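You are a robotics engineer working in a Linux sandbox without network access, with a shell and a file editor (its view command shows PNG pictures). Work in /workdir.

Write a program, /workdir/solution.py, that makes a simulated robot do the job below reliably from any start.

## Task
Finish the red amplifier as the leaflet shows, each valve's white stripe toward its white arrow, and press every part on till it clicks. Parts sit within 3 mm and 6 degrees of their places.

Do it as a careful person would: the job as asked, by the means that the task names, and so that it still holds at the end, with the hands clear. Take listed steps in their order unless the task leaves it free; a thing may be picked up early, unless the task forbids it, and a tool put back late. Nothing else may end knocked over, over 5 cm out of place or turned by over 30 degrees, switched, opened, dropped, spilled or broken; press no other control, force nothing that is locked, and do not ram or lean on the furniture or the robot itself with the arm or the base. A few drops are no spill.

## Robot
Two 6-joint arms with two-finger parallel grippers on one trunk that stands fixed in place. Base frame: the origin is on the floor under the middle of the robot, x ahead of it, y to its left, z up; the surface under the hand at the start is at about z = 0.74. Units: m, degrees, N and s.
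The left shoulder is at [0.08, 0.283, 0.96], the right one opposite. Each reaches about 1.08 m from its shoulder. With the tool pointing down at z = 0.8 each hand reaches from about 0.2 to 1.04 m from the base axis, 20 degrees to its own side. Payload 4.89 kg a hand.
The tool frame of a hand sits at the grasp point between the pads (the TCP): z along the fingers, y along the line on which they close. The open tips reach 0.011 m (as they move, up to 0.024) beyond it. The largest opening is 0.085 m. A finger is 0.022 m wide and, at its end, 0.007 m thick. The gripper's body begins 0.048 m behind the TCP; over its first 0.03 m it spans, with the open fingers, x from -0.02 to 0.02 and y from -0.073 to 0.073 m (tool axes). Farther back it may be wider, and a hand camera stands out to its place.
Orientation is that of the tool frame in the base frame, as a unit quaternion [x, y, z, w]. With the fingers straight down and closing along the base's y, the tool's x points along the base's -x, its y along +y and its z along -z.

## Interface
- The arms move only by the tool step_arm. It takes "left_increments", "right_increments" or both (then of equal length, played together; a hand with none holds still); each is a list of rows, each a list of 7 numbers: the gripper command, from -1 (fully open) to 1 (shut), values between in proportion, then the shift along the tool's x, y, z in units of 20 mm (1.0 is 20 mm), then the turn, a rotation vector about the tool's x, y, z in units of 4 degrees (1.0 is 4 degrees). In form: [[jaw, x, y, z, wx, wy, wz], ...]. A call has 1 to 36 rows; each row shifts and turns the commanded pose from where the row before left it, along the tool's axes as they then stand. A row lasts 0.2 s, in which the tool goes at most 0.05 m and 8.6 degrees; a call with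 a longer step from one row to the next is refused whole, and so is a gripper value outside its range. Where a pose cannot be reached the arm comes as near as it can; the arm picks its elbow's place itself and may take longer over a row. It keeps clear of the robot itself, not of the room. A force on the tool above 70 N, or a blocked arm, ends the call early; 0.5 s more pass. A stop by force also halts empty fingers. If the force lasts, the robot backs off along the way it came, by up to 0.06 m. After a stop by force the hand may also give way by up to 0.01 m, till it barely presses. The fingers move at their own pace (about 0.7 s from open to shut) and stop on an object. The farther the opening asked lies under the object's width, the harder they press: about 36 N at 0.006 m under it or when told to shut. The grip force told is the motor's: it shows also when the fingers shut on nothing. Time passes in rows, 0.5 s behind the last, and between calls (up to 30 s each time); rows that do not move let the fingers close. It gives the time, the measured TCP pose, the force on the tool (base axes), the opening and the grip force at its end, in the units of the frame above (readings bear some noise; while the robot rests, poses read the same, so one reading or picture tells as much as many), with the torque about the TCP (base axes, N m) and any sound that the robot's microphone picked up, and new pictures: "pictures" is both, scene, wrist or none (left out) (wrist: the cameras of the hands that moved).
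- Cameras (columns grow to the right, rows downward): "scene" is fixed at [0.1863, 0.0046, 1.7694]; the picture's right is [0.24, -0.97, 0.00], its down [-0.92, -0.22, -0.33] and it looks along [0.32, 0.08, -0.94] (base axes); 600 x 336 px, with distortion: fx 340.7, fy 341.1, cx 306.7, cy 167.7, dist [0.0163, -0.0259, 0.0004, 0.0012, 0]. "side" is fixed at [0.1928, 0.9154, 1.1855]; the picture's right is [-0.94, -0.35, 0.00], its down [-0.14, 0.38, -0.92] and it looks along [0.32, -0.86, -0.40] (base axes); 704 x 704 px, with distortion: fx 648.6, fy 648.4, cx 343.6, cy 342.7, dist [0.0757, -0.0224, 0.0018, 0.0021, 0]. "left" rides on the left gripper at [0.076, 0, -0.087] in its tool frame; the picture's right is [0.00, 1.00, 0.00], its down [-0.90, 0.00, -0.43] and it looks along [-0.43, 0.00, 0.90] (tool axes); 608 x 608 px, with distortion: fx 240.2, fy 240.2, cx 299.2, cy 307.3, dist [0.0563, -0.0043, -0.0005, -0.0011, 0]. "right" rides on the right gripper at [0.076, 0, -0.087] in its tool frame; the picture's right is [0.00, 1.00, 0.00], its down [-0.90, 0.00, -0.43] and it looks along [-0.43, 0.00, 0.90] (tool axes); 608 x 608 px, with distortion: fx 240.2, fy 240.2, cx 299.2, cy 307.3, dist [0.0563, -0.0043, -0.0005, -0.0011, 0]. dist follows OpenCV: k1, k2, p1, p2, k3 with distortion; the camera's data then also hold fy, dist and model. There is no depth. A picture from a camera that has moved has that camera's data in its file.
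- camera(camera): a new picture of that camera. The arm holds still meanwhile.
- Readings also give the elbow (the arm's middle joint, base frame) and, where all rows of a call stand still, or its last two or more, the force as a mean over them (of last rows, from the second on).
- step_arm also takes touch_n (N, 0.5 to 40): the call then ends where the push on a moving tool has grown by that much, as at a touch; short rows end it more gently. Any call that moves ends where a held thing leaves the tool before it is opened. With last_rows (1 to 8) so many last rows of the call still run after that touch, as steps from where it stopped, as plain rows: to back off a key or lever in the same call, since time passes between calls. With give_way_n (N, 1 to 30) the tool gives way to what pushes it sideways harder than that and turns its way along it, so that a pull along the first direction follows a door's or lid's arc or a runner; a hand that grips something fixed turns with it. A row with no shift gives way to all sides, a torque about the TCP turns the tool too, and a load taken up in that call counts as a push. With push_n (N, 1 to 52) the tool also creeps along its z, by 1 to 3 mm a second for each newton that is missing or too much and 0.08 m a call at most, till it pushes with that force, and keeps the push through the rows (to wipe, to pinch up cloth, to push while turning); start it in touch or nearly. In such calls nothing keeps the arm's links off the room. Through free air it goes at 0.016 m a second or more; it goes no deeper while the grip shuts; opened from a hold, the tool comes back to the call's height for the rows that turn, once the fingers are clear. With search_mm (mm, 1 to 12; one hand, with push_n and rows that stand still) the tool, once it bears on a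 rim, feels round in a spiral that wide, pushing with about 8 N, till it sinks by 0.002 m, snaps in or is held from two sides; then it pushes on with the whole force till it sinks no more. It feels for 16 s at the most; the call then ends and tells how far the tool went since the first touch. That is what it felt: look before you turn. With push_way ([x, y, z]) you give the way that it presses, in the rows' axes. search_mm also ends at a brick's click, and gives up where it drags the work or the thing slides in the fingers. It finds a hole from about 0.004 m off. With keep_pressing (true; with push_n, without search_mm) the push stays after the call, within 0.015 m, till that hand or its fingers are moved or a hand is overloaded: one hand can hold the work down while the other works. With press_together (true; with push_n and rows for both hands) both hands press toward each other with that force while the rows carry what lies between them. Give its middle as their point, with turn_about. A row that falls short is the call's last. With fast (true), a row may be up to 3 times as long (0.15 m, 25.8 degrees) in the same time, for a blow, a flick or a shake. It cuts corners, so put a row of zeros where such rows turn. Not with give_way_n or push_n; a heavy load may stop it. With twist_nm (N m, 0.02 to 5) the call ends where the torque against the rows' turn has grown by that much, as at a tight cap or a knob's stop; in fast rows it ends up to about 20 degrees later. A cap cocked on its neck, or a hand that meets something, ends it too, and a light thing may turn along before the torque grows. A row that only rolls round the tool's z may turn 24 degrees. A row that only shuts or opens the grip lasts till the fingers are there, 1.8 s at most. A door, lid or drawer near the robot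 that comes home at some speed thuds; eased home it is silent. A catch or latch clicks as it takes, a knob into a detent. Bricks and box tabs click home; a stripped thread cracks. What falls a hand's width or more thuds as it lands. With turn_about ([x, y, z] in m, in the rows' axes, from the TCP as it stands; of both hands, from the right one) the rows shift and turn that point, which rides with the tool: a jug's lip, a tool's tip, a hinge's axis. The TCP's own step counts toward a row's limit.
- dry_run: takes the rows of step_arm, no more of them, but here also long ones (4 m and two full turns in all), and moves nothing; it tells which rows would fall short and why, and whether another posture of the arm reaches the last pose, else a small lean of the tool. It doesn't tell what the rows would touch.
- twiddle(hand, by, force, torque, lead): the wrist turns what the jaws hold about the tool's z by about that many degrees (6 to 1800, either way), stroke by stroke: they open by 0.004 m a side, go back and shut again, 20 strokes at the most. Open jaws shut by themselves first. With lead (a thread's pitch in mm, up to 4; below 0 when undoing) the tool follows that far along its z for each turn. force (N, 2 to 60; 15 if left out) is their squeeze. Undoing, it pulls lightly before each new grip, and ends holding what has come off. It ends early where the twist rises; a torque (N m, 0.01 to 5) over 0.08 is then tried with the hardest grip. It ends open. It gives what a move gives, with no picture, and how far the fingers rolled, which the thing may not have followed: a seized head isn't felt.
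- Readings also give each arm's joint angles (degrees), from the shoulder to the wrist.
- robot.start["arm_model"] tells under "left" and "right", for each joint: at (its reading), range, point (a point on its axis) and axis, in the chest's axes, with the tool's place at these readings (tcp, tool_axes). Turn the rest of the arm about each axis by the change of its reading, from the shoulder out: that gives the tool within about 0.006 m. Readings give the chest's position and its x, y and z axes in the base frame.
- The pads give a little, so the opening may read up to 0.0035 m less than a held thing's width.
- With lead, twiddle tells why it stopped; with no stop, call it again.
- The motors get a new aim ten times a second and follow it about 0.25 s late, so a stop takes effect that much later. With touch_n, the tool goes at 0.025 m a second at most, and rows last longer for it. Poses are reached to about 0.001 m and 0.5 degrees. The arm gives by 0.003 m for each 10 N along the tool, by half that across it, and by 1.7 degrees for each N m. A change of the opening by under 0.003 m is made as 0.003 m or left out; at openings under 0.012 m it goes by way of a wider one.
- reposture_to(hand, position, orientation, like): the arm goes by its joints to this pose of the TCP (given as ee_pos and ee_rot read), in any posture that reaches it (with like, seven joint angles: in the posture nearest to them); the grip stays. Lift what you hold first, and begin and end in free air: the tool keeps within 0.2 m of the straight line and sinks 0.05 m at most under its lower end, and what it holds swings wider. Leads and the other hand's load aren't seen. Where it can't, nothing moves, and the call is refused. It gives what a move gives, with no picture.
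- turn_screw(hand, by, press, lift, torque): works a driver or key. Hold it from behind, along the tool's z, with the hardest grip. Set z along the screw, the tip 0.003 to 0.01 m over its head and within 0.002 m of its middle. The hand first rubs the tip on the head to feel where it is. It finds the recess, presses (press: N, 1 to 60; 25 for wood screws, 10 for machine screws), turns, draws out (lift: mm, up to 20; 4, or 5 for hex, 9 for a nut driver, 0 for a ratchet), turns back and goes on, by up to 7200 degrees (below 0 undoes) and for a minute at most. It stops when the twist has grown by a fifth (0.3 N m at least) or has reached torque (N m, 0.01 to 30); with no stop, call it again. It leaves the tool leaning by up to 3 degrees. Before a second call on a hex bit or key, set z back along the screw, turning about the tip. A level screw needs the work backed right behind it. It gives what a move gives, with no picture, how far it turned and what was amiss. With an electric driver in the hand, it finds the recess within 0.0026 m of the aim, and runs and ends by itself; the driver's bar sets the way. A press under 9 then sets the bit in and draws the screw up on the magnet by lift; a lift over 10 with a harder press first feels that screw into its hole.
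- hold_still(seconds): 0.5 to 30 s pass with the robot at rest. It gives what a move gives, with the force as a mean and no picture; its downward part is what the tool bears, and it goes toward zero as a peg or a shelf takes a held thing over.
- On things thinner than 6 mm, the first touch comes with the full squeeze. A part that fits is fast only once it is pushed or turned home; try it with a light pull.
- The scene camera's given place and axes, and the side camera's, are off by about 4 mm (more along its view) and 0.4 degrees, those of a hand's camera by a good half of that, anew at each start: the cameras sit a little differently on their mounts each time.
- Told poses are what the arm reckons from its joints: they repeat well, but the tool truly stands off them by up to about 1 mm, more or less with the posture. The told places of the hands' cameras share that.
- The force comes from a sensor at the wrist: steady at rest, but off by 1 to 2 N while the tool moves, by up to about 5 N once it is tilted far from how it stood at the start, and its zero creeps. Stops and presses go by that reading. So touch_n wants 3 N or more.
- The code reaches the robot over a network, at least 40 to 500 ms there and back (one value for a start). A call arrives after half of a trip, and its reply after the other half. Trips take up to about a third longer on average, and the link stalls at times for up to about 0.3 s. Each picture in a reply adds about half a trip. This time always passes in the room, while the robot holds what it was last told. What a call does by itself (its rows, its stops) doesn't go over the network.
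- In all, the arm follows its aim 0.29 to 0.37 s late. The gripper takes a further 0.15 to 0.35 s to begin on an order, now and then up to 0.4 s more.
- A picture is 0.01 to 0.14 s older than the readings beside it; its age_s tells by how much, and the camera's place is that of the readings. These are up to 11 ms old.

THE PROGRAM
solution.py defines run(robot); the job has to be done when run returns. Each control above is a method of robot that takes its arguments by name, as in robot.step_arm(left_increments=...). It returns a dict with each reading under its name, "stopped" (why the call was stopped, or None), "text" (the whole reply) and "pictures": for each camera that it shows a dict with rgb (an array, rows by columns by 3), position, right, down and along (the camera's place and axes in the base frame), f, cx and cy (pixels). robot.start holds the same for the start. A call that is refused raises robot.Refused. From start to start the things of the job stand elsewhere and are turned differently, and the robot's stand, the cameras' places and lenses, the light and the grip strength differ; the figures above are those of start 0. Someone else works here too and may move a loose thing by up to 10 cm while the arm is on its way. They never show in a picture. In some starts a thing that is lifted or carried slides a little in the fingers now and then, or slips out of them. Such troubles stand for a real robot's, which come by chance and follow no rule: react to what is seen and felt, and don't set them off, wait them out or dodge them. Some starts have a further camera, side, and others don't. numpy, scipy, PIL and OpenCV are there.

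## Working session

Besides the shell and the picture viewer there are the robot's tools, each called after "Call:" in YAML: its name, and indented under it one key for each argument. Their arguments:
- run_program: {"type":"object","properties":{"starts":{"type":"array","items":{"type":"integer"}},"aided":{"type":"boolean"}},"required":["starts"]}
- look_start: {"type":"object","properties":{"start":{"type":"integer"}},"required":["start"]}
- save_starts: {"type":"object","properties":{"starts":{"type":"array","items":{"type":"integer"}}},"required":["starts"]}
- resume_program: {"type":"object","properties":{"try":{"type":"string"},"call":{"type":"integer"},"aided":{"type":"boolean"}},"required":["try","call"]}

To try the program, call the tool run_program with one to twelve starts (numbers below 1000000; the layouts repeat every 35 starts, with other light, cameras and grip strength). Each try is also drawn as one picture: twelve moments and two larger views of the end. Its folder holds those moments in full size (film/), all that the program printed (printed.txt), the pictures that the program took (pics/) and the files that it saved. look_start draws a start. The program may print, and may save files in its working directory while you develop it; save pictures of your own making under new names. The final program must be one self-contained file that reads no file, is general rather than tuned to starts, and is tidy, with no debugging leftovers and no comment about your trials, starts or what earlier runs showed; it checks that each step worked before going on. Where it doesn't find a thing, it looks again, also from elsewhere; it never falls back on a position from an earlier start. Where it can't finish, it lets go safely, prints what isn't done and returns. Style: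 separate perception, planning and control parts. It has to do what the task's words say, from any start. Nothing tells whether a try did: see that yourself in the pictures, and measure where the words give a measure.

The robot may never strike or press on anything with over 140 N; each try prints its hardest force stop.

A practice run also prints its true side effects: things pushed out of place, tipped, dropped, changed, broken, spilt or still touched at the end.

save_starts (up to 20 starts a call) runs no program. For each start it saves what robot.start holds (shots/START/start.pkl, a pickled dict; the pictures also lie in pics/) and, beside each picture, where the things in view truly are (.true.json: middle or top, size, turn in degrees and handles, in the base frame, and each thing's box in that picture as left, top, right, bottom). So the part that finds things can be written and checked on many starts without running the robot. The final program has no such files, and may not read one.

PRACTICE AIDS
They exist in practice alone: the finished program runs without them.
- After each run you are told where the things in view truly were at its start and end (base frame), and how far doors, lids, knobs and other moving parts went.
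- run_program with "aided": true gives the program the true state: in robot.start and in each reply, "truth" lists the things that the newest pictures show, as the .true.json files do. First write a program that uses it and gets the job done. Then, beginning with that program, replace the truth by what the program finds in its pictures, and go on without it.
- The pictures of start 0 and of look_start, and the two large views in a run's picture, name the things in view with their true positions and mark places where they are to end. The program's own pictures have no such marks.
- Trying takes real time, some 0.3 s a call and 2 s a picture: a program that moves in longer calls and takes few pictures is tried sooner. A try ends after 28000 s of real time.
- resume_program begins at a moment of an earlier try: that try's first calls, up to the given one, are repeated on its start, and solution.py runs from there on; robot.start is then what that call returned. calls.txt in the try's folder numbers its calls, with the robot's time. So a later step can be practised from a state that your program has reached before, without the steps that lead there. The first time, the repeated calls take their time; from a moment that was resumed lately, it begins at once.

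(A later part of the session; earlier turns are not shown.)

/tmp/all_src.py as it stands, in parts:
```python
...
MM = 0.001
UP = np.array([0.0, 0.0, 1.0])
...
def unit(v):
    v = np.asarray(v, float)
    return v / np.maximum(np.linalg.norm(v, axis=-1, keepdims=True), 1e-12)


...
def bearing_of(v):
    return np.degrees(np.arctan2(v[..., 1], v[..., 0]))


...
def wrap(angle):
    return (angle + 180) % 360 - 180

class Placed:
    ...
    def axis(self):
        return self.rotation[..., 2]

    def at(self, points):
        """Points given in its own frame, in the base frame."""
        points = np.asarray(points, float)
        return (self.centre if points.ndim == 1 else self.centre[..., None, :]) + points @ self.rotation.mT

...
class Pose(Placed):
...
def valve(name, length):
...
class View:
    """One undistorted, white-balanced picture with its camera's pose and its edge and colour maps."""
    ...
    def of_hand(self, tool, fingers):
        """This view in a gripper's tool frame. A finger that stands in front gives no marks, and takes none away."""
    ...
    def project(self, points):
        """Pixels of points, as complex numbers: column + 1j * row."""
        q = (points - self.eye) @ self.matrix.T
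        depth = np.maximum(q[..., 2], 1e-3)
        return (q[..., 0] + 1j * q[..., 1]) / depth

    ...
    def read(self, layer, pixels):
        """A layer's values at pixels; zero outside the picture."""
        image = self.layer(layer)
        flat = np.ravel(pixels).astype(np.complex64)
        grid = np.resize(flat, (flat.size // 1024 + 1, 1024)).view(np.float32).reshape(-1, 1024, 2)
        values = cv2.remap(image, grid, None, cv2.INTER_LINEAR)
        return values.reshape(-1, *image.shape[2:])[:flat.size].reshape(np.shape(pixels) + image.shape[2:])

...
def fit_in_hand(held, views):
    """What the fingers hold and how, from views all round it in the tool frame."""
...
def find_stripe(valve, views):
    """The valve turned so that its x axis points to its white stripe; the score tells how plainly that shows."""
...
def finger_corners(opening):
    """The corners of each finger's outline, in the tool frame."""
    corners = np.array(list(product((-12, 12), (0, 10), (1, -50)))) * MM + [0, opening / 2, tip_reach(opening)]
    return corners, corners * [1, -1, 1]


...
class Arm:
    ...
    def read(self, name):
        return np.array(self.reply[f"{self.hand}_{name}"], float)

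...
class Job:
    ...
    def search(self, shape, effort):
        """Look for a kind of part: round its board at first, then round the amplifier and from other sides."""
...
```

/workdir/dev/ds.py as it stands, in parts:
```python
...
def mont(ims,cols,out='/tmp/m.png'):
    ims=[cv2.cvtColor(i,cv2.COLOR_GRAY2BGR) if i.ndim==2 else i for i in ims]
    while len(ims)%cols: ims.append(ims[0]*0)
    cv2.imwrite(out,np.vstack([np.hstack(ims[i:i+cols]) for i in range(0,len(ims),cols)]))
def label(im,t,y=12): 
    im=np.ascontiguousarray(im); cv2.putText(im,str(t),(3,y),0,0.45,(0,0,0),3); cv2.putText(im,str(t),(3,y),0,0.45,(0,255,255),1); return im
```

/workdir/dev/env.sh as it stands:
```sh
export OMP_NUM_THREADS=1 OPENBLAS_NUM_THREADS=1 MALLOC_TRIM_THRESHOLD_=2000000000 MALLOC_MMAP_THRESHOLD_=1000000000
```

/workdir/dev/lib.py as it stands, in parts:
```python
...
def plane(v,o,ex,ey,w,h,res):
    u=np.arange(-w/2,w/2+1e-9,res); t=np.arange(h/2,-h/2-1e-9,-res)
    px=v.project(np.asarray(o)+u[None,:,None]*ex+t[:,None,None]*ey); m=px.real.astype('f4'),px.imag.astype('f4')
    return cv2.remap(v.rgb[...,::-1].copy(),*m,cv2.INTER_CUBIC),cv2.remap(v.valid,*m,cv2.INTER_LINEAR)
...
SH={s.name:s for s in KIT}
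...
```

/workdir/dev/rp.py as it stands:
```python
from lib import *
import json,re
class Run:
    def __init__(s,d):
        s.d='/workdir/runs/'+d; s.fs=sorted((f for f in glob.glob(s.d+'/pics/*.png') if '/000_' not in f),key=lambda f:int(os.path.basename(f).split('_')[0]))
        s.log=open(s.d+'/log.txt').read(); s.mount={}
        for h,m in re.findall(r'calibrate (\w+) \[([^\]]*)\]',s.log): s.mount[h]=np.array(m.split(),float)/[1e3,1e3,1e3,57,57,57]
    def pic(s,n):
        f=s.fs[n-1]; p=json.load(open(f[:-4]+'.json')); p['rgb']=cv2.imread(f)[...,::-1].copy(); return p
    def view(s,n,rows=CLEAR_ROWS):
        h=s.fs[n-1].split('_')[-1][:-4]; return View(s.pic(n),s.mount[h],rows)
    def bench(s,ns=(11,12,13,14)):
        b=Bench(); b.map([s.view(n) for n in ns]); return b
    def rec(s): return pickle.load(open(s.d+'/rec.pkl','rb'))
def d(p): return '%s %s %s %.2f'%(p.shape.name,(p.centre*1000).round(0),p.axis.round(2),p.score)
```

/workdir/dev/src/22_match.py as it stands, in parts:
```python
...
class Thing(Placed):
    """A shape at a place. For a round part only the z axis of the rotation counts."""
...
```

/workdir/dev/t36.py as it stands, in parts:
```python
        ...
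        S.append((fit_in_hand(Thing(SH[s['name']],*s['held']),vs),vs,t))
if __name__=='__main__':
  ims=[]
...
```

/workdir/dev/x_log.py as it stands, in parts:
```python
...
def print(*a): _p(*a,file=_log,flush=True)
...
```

```bash
cd /workdir; grep -n -B8 -A3 "press_home" runs/022_start9/log.txt | cut -c1-150; grep -B3 -A6 "missed" runs/022_start3/log.txt | cut -c1-170; head -32 runs/022_start6/log.txt | cut -c1-170; grep -h "calibrate" runs/022*/log.txt | cut -c14-
```

```text
72-  [541-549 p93 t1040] follow_amplifier err [0.4 0.3] 0.1
73-  [553-554 p94 t1048] check_amplifier True 0.52 err [1.  0.9] 0.0
74-  [555-556 p95 t1051] check_amplifier True 0.47 err [0.9 0.6] 0.0
75-      feel 4 False [0.1 0.1 0.3] [-1. -0.  1.]
76-      feel 30.0 False [0.8 0.9 7. ] [-3.  1. 20.]
77-      ! call 570 None stopped in row 15 (right hand): the force on the tool changed by as much as was asked; the commanded pose now lies on the row
78-      feel 36 True [ 0.4  1.1 15.9] [-0.  0.  3.]
79-      feel 4 True [0.4 0.2 5. ] [-0. -1.  1.]
80:  [565-573 p95 t1080] press_home True
81-  [536-573 p95 t1080] fit True
82-The first tall shield is fitted.
83-  [573-585 p98 t1103] look_closely left tall shield [371.1 146.  770. ] [-0.97  0.22  0.  ] 0.52 err [-0.9  0.   0. ] tilt 91 yaw 79.0
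--
88-  [644-645 p107 t1209] check_amplifier True 0.63 err [0.8 0.7] -0.0
89-  [646-647 p108 t1212] check_amplifier True 0.62 err [0.7 0.7] -0.0
90-      feel 4 True [-0.5 -0.2 -0.4] [-1. -0.  1.]
91-      ! call 653 None stopped in row 7 (right hand): the force on the tool changed by as much as was asked; the commanded pose now lies on the row'
92-      feel 30.0 True [-0.6  0.  13.1] [-0.  0.  1.]
93-      ! call 660 None stopped in row 15 (right hand): the force on the tool changed by as much as was asked; the commanded pose now lies on the row
94-      feel 36 True [ 0.5  0.3 15.8] [0. 0. 2.]
95-      feel 4 True [-0.2  0.1  4.8] [-2. -1.  1.]
96:  [655-663 p108 t1241] press_home True
97-  [640-663 p108 t1241] fit True
98-The second tall shield is fitted.
99-  [663-676 p112 t1252] search volume knob 0 tone knob 0.51 | jack adapter 0.43 | volume knob 0.38
  [268-282 p50 t580] fit True
The first tall valve is fitted.
  [282-294 p53 t603] look_closely left tall valve [480.  117.2 750.5] [ 1.   -0.07  0.  ] 0.89 err [0.  0.2 0.5] tilt 90 yaw -4.0
second tall valve: the left hand missed the tall valve
  [306-310 p53 t644] recover 
  [310-325 p57 t660] map_table 1.46 0.92 1.12 1.49 err [0.3 0.1] 0.1
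  [325-339 p61 t679] search tall valve 0 tall valve 0.86 | tall shield 0.68 | tall shield 0.61 | short shield 0.47
  [339-349 p64 t725] look_closely left tall valve [421.4  74.7 750.5] [ 1.   -0.01  0.  ] 1.08 err [ 0.4  0.7 -0.5] tilt 90 yaw -90.0
  [349-361 p64 t759] pick left grasp w21 o37 m16.9 firm axis [-0. -0. -1.] width 20.8
  [361-374 p68 t780] inspect left tall valve [10.1  0.  16.7] [ 1.  0. -0.] 0.17 x90 err [-0.1 -0.1 -0.4] tilt 45 yaw 138.0
  [0-16 p4 t18] map_table 1.05 1.44 1.04 1.46 err [ 1.1 -2.4] 0.4
  [16-27 p7 t44] calibrate left [-0.8  0.8 -1.  -0.   0.2  0. ] err [-0.   0.2] 0.3
  [27-38 p10 t64] calibrate right [ 1.5  0.5 -4.6 -0.3 -0.1 -0. ] err [ 0.2 -0. ] 0.3
  [38-54 p14 t88] map_table 1.15 1.33 1.14 1.53 err [0.5 0. ] 0.5
  [54-68 p18 t112] search short valve 0 tall valve 0.99 | tall shield 0.58 | tall shield 0.58 | short valve 0.58 | short shield 0.56 | tall valve 0.36
  [68-78 p21 t160] look_closely left short valve [440.  186.3 769.1] [ 0. -0.  1.] 0.76 err [ 0.   0.3 -1.9] tilt 0 yaw -108.0
  [78-90 p21 t190] pick left grasp w21 o37 m14.7 firm axis [-0.  0. -1.] width 20.5
  [90-103 p25 t215] inspect left short valve [-1.9  0.  24. ] [ 0.01  0.   -1.  ] 1.93 x-95 err [ 0.4  1.1 -0.4] tilt 45 yaw 106.0
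  [107-108 p26 t228] check_amplifier True 0.61 err [0.1 0.2] 0.3
  [109-110 p27 t232] check_amplifier True 0.61 err [0.2 0. ] 0.3
      feel 4 True [ 0.3 -0.4  2.1] [0. 0. 1.]
      ! call 115 snap stopped in row 9 (left hand): the force on the tool changed by as much as was asked; the commanded pose now lies on the row's line
      feel 30.0 True [ 0.3 -0.3 14.7] [-1.  2.  2.]
  [103-117 p27 t247] fit True
The short valve is fitted.
  [117-128 p30 t275] look_closely left tall valve [315.6 199.6 750.5] [0.43 0.9  0.  ] 0.92 err [-1.4  0.6  0.5] tilt 90 yaw 63.0
  [128-140 p30 t305] pick left grasp w71 o85 m10.3 LOOSE axis [-0.  0. -1.] width 70.7
      feel 4 True [0.7 0.  8. ] [0. 0. 1.]
  [140-146 p30 t325] put_down tall valve [395.7 325.1 750.5] [-0.49 -0.87 -0.  ] 0.30
  [146-156 p33 t346] look_closely left tall valve [384.8 331.8 750.5] [-0.51 -0.86  0.  ] 1.04 err [-0.2  0.8 -0.5] tilt 90 yaw 149.0
  [156-168 p33 t376] pick left grasp w21 o37 m16.5 firm axis [-0.  0. -1.] width 21.1
  [168-181 p37 t408] inspect left tall valve [16.   0.  16.9] [ 1.    0.   -0.02] 0.06 x90 err [0.2 0.7 0.4] tilt 45 yaw 161.0
  [181-197 p37 t435] hand_over right tall valve [ 0.7  0.4 28.2] [-0.  0. -1.] 0.06
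  [197-210 p41 t458] inspect right tall valve [ 2.3  0.  27.7] [ 0.  0. -1.] 4.01 x120 err [-0.4  1.3  0.6] tilt 45 yaw 56.0
  [214-215 p42 t476] check_amplifier True 0.73 err [0.4 0.1] 0.2
  [216-217 p43 t480] check_amplifier True 0.64 err [0.4 0.1] 0.3
      feel 4 True [ 0.6 -0.7  0.9] [-0.  0.  0.]
      ! call 222 snap stopped in row 8 (right hand): the force on the tool changed by as much as was asked; the commanded pose now lies on the row's lin
      feel 30.0 True [ 1.1 -0.9 13.5] [-0. -0.  1.]
  [210-224 p43 t494] fit True
The first tall valve is fitted.
  [224-236 p46 t521] look_closely left tall valve [402.   66.2 750.5] [ 0.99 -0.13  0.  ] 0.95 err [0.  0.2 0.5] tilt 90 yaw -7.0
41] calibrate left [-0.5  2.2 -5.6  0.2 -0.1 -0.1] err [-0.5 -0.7] 0.2
t62] calibrate right [ 0.7 -0.2 -2.5 -0.2 -0.2 -0.1] err [-0.3 -0.4] -0.2
40] calibrate left [ 0.7  0.1 -1.1  0.2 -0.1 -0. ] err [-0.6  0.9] -0.0
t59] calibrate right [ 1.9 -0.9  3.2 -0.1  0.  -0. ] err [-1.4  0.9] 0.6
40] calibrate left [-2.9  0.5  3.3 -0.   0.   0.1] err [-0.2  0.1] -0.0
t59] calibrate right [-1.8  0.5 -4.9  0.  -0.1  0. ] err [ 0.4 -0.1] -0.1
44] calibrate left [-0.8  0.8 -1.  -0.   0.2  0. ] err [-0.   0.2] 0.3
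t64] calibrate right [ 1.5  0.5 -4.6 -0.3 -0.1 -0. ] err [ 0.2 -0. ] 0.3
39] calibrate left [ 0.   0.6 -1.2 -0.3 -0.1 -0.1] err [0.5 0.3] -0.3
t58] calibrate right [ 0.4  1.5 -3.1 -0.1 -0.1 -0.1] err [-0.  -0.1] -0.2
33] calibrate left [-0.4  0.8  2.9 -0.1 -0.1 -0. ] err [0.2 0.4] 0.1
t49] calibrate right [ 0.2 -2.7 -1.5 -0.1 -0.1 -0.1] err [0.6 0.5] 0.0
```

```bash
cd /workdir/dev; cat > hs.py <<'E'
# in-hand samples of upright valves with the true stripe (from the final yaw)
from rp import *
def hv(r,x):
    out=[]
    for told,info in x['views']:
        v=View(r.pic(info['n']),info['mount']); eye,axes=v.eye,v.axes
        tool=Pose(None,axes@told[1].T); tool.centre=eye-tool.rotation@told[0]
        out.append(v.of_hand(tool,finger_corners(2*SH[x['prior'][0]].radius-0.0005)))
    return out
def samples(pat):
    for dd in sorted(glob.glob('/workdir/runs/'+pat)):
        r=Run(dd.split('/')[-1]); m=re.search(r'SEATED.*',r.log)
        if not m: continue
        yaws=[int(y) for y in re.findall(r'yaw([+-]\d+)',m[0])]; last=None; k=0; R={x['views'][-1][1]['n']:x for x in r.rec()}
        for l in r.log.splitlines():
            q=re.search(r' p(\d+) t\d+\] inspect (\w+) \w+ valve.* x(-?\d+)',l)
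            if q: last=q
            if l.endswith('valve is fitted.') and k<len(yaws):
                x=R[int(last[1])]; yield dd.split('/')[-1]+' '+last[2],Thing(SH[x['prior'][0]],*x['prior'][1:]),hv(r,x),int(last[3])-yaws[k]; k+=1
E
cat > t41.py <<'E'
from hs import *
ims=[]
for name,held,vs,t in samples('022_*'):
    p=fit_in_hand(held,vs); q=find_stripe(p,vs); e=wrap(bearing_of(q.rotation[:,0])-t)
    print(name,p.shape.name,(p.centre*1000).round(1),np.degrees(p.axis[0]).round(1),'shift %.1f'%((vs[0].eye-vs[0].told[0])@vs[0].axes*1000)[0],'true',t,'err %.1f'%e,'%.1f'%q.score)
    if abs(e)>3.2:
      for v in vs:
        ex=unit(np.cross([0,0,1],v.eye)); im,_=plane(v,np.array([0,0,0.035]),ex,np.array([0,0,-1.]),0.056,0.064,0.0002)
        im=im.clip(0,255).astype('u1').copy(); im[::6,140]=(0,255,0)
        for z in np.linspace(-1,1,30)*p.shape.length/2:
            for s in (-1,1):
                c=p.at(z*UP)+s*0.0105*ex; cv2.circle(im,(int(round(140+c@ex/0.0002)),int(round(160+(c[2]-0.035)/0.0002))),0,(0,0,255),-1)
        ims.append(label(im,'%s %d'%(name,t)))
mont(ims,4)
E
. ./env.sh; python t41.py
```

```text
022_start1 left short valve [ 2.   0.  24.6] -0.3 shift -0.7 true -29 err 1.5 6.5
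022_start1 right tall valve [-1.   0.  27.3] -0.0 shift 0.2 true 164 err -1.5 8.4
022_start1 right tall valve [-0.4  0.  28.4] 1.1 shift 0.3 true 137 err -1.5 10.2
022_start19 right short valve [-0.8  0.  27.4] 0.1 shift -2.0 true 104 err 2.5 6.8
022_start19 right tall valve [-0.5  0.  28.5] -0.4 shift -1.9 true 144 err 4.5 12.8
022_start19 right tall valve [-1.1  0.  28.7] 0.2 shift -2.0 true 173 err 1.5 13.7
022_start3 right short valve [ 0.4  0.  32.9] -0.5 shift -0.6 true 164 err 3.5 12.4
022_start3 right tall valve [-0.7  0.  28.7] 0.5 shift -0.6 true 106 err 0.5 10.1
022_start3 right tall valve [ 0.6  0.  27.3] -0.4 shift -0.4 true 141 err 4.5 11.5
022_start6 left short valve [-1.9  0.  24. ] 0.4 shift -0.9 true -102 err 6.5 1.9
022_start6 right tall valve [ 2.3  0.  27.7] 0.1 shift -0.2 true 114 err 6.5 4.0
022_start6 right tall valve [-0.7  0.  29. ] 0.4 shift -0.7 true 138 err 0.5 9.8
022_start8 left short valve [-0.5  0.  31.8] -0.6 shift 0.1 true 46 err -0.5 7.8
022_start8 right tall valve [ 0.4  0.  27.3] -0.5 shift -0.1 true 178 err 1.5 11.9
022_start8 left tall valve [ 1.   0.  27.4] -0.3 shift 0.0 true -43 err 0.5 9.5
022_start9 right short valve [ 0.2  0.  33.7] -0.3 shift 0.0 true 144 err -1.5 9.8
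022_start9 right tall valve [ 0.2  0.  28.9] -0.3 shift 0.0 true -144 err 0.5 9.5
022_start9 right tall valve [ 0.7  0.  28.3] -0.7 shift 0.4 true -163 err -0.5 8.6
```

View /tmp/m.png

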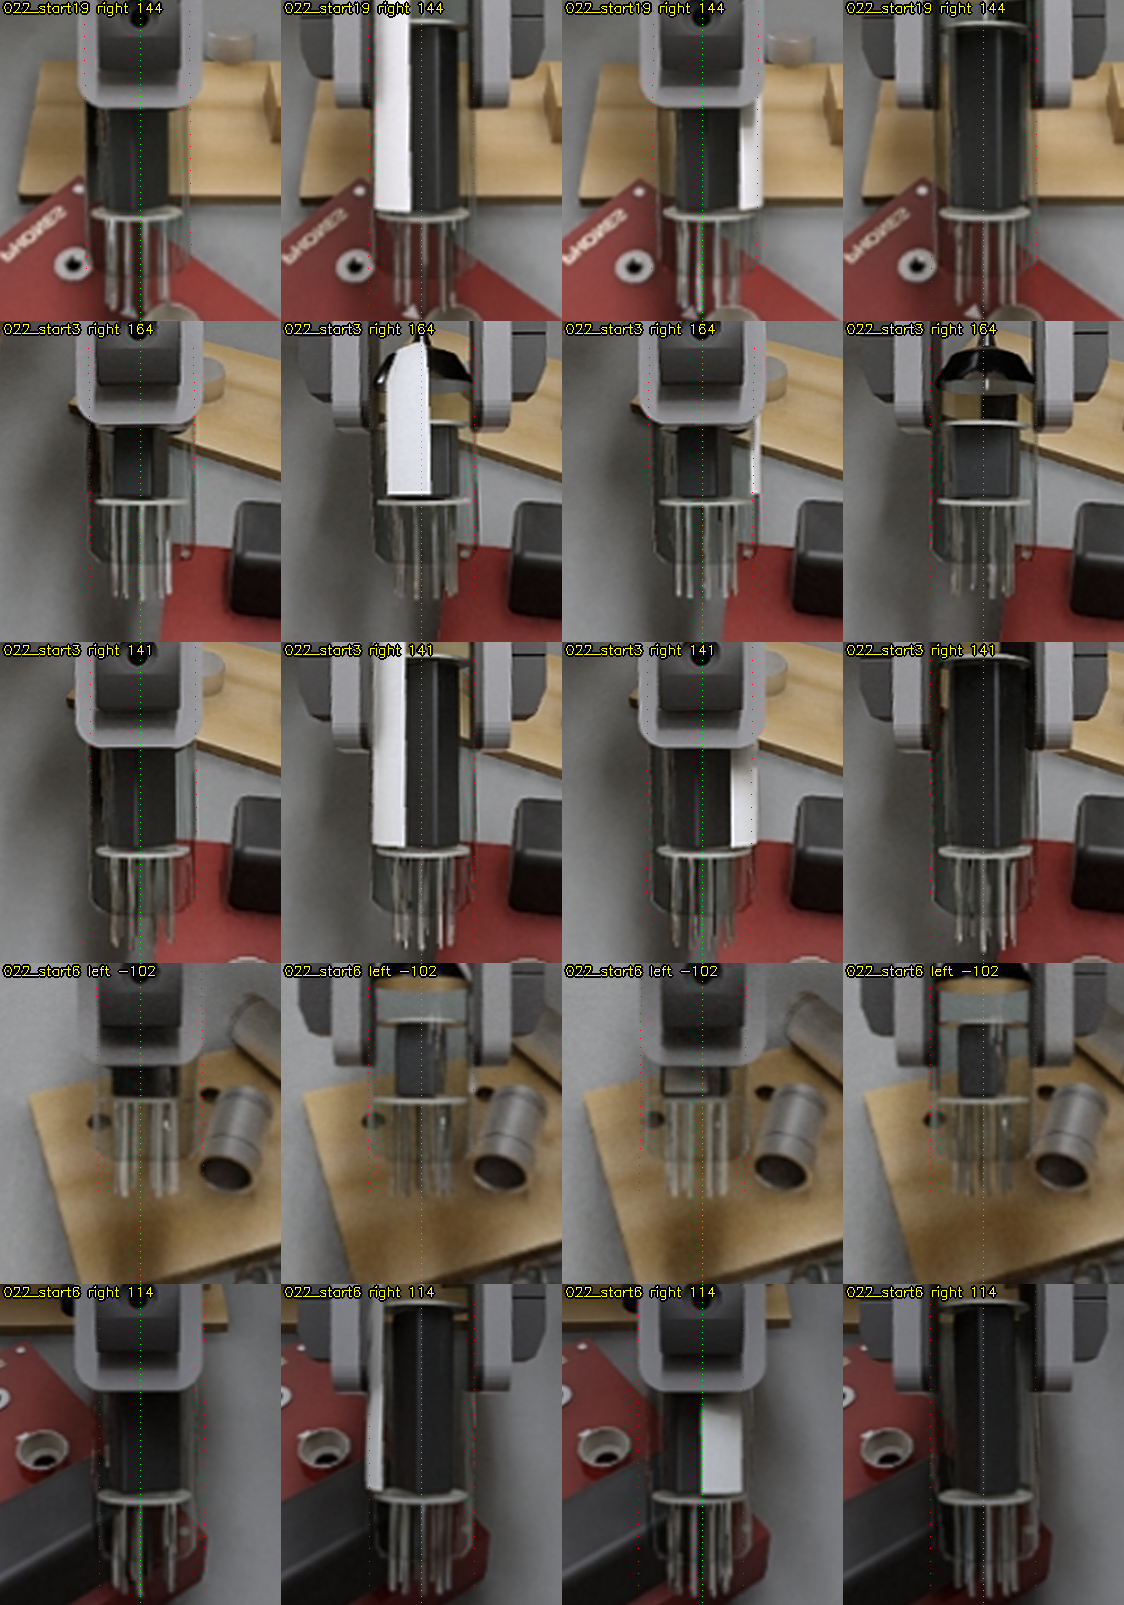

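```bash
cd /workdir/dev; ls ../runs/022_start6/pics | grep -c true; cat > t42.py <<'E'
from hs import *
def disc_offset(valve, view, dbg=None):
    across = unit(np.cross(valve.axis, view.eye - valve.centre))
    sides, heights = np.arange(-14, 14.01, 0.1) * MM, np.arange(-5, 5.01, 0.25) * MM
    points = valve.at((19 * MM - valve.shape.length / 2 + heights)[:, None, None] * UP) + sides[:, None] * across
    light = view.read("light", view.project(points))
    ridge = light[6:-6] - np.maximum(light[:-12], light[12:])*0.5-np.minimum(light[:-12], light[12:])*0.5
    fall = gaussian_filter1d(ridge, 4, 1, 1)
    ends = np.sqrt(np.maximum(fall[:, :-2*W], 0) * np.maximum(-fall[:, 2*W:], 0))
    ends=gaussian_filter1d(ends,1.5,0)
    i,j=np.unravel_index(ends.argmax(),ends.shape)
    if dbg is not None:
        im=cv2.resize(light.clip(0,255).astype('u1'),None,fx=1,fy=2.5); im=cv2.cvtColor(im,8)
        for k in (j,j+2*W): cv2.circle(im,(int(k),int((i+6.5)*2.5)),1,(0,0,255),-1)
        dbg.append(im[::-1])
    return sides[j+W]*1000,heights[i+6]*1000,ends[i,j]
if __name__=='__main__':
  S=[(name,fit_in_hand(held,vs),vs,t) for name,held,vs,t in samples('022_*')]
  for W in (86,88,90,92,94):
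    r=np.array([[disc_offset(replace(p,centre=p.centre*[0,1,1]),v) for v in vs] for _,p,vs,t in S]); print(W,r[...,2].mean(), np.abs(r[:,0,0]+r[:,2,0]-r[:,1,0]-r[:,3,0]).mean())
  W=90; dbg=[]
  for name,p,vs,t in S:
    r=np.array([disc_offset(replace(p,centre=p.centre*[0,1,1]),v,dbg) for v in vs]); print(name,(p.centre[0]*1000).round(1),[round(bearing_of(v.eye)) for v in vs],r.T.round(1).tolist())
  mont(dbg,4)
E
. ./env.sh; python t42.py
```

```text
0
86 2.574829344948133 2.0555555555555483
88 3.049859373105897 1.2944444444444398
90 3.476210738221804 1.0166666666666633
92 3.6528991535305977 0.8944444444444414
94 3.4226610884070396 0.6833333333333309
022_start1 left 2.0 [90, 180, -90, 0] [[1.5, 0.1, 1.7, 1.6], [-0.5, -0.5, -0.5, -0.5], [1.0, 2.0, 1.1, 0.8]]
022_start1 right -1.0 [-90, 180, 90, 0] [[0.7, 0.1, -0.1, 0.4], [-0.8, -0.5, -0.5, -0.5], [3.3, 3.5, 4.0, 3.6]]
022_start1 right -0.4 [-90, 180, 90, 0] [[0.3, 0.5, 0.4, -0.1], [-0.5, -0.5, -0.8, -1.0], [2.7, 2.3, 1.5, 3.5]]
022_start19 right -0.8 [-89, -180, 90, 0] [[1.3, 0.3, -1.4, -0.7], [-1.0, -0.8, -0.5, -0.8], [1.5, 2.8, 2.6, 3.3]]
022_start19 right -0.5 [-89, -179, 91, 1] [[0.9, -0.5, -3.5, -0.2], [-0.5, -0.5, 1.8, -0.5], [5.4, 2.3, 4.2, 5.8]]
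022_start19 right -1.1 [-90, -179, 90, 1] [[1.1, -0.3, -1.6, -0.2], [-0.8, -1.0, -0.8, -0.5], [4.8, 4.8, 5.7, 6.1]]
022_start3 right 0.4 [-88, -178, 91, 2] [[-0.2, -0.3, -0.6, -0.2], [-0.8, -0.8, -0.5, -0.8], [3.0, 3.2, 2.9, 3.6]]
022_start3 right -0.7 [-88, -178, 92, 2] [[-0.3, -0.1, -0.5, -0.9], [-1.0, -0.8, -0.8, -0.8], [5.3, 6.5, 5.5, 5.9]]
022_start3 right 0.6 [-89, -179, 91, 1] [[-0.4, -0.2, -2.0, -0.3], [-0.8, -0.8, 1.0, -1.0], [5.8, 3.3, 3.5, 6.3]]
022_start6 left -1.9 [90, -180, -90, 0] [[-3.9, 0.2, -1.5, -0.0], [-1.2, -0.8, 1.2, -0.8], [1.4, 2.8, 2.5, 2.7]]
022_start6 right 2.3 [-89, -180, 90, 1] [[-0.7, 0.1, 0.3, -0.3], [-1.0, -1.0, -1.5, -1.2], [3.6, 2.9, 1.7, 4.6]]
022_start6 right -0.7 [-89, -179, 91, 1] [[-0.2, -0.0, -2.1, -0.1], [-1.0, -1.2, 1.0, -1.0], [3.7, 2.7, 1.6, 4.5]]
022_start8 left -0.5 [90, 180, -90, 0] [[-0.7, -0.2, 0.7, -1.5], [-1.0, -0.8, -0.8, 1.8], [2.0, 4.1, 3.3, 1.8]]
022_start8 right 0.4 [-90, 180, 90, 0] [[-0.6, -0.4, 0.1, -0.3], [-1.0, -1.0, -1.0, -1.0], [3.1, 4.5, 3.2, 4.5]]
022_start8 left 1.0 [89, -180, -91, 0] [[1.2, -0.2, -0.9, -0.0], [-0.8, -0.2, -0.8, -0.8], [4.3, 5.5, 3.1, 3.2]]
022_start9 right 0.2 [-90, -180, 90, 0] [[-0.1, 0.2, 0.8, -0.3], [-0.5, -0.5, -0.2, -0.5], [3.6, 1.7, 2.8, 3.5]]
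022_start9 right 0.2 [-89, -180, 90, 0] [[-0.6, 0.4, 0.6, 0.1], [-1.2, -1.2, -1.2, -1.2], [2.5, 1.3, 3.8, 4.1]]
022_start9 right 0.7 [-90, -180, 90, 0] [[-0.9, 0.4, 1.4, -0.0], [-0.8, -0.5, -0.8, -1.0], [4.3, 4.0, 3.8, 4.1]]
```

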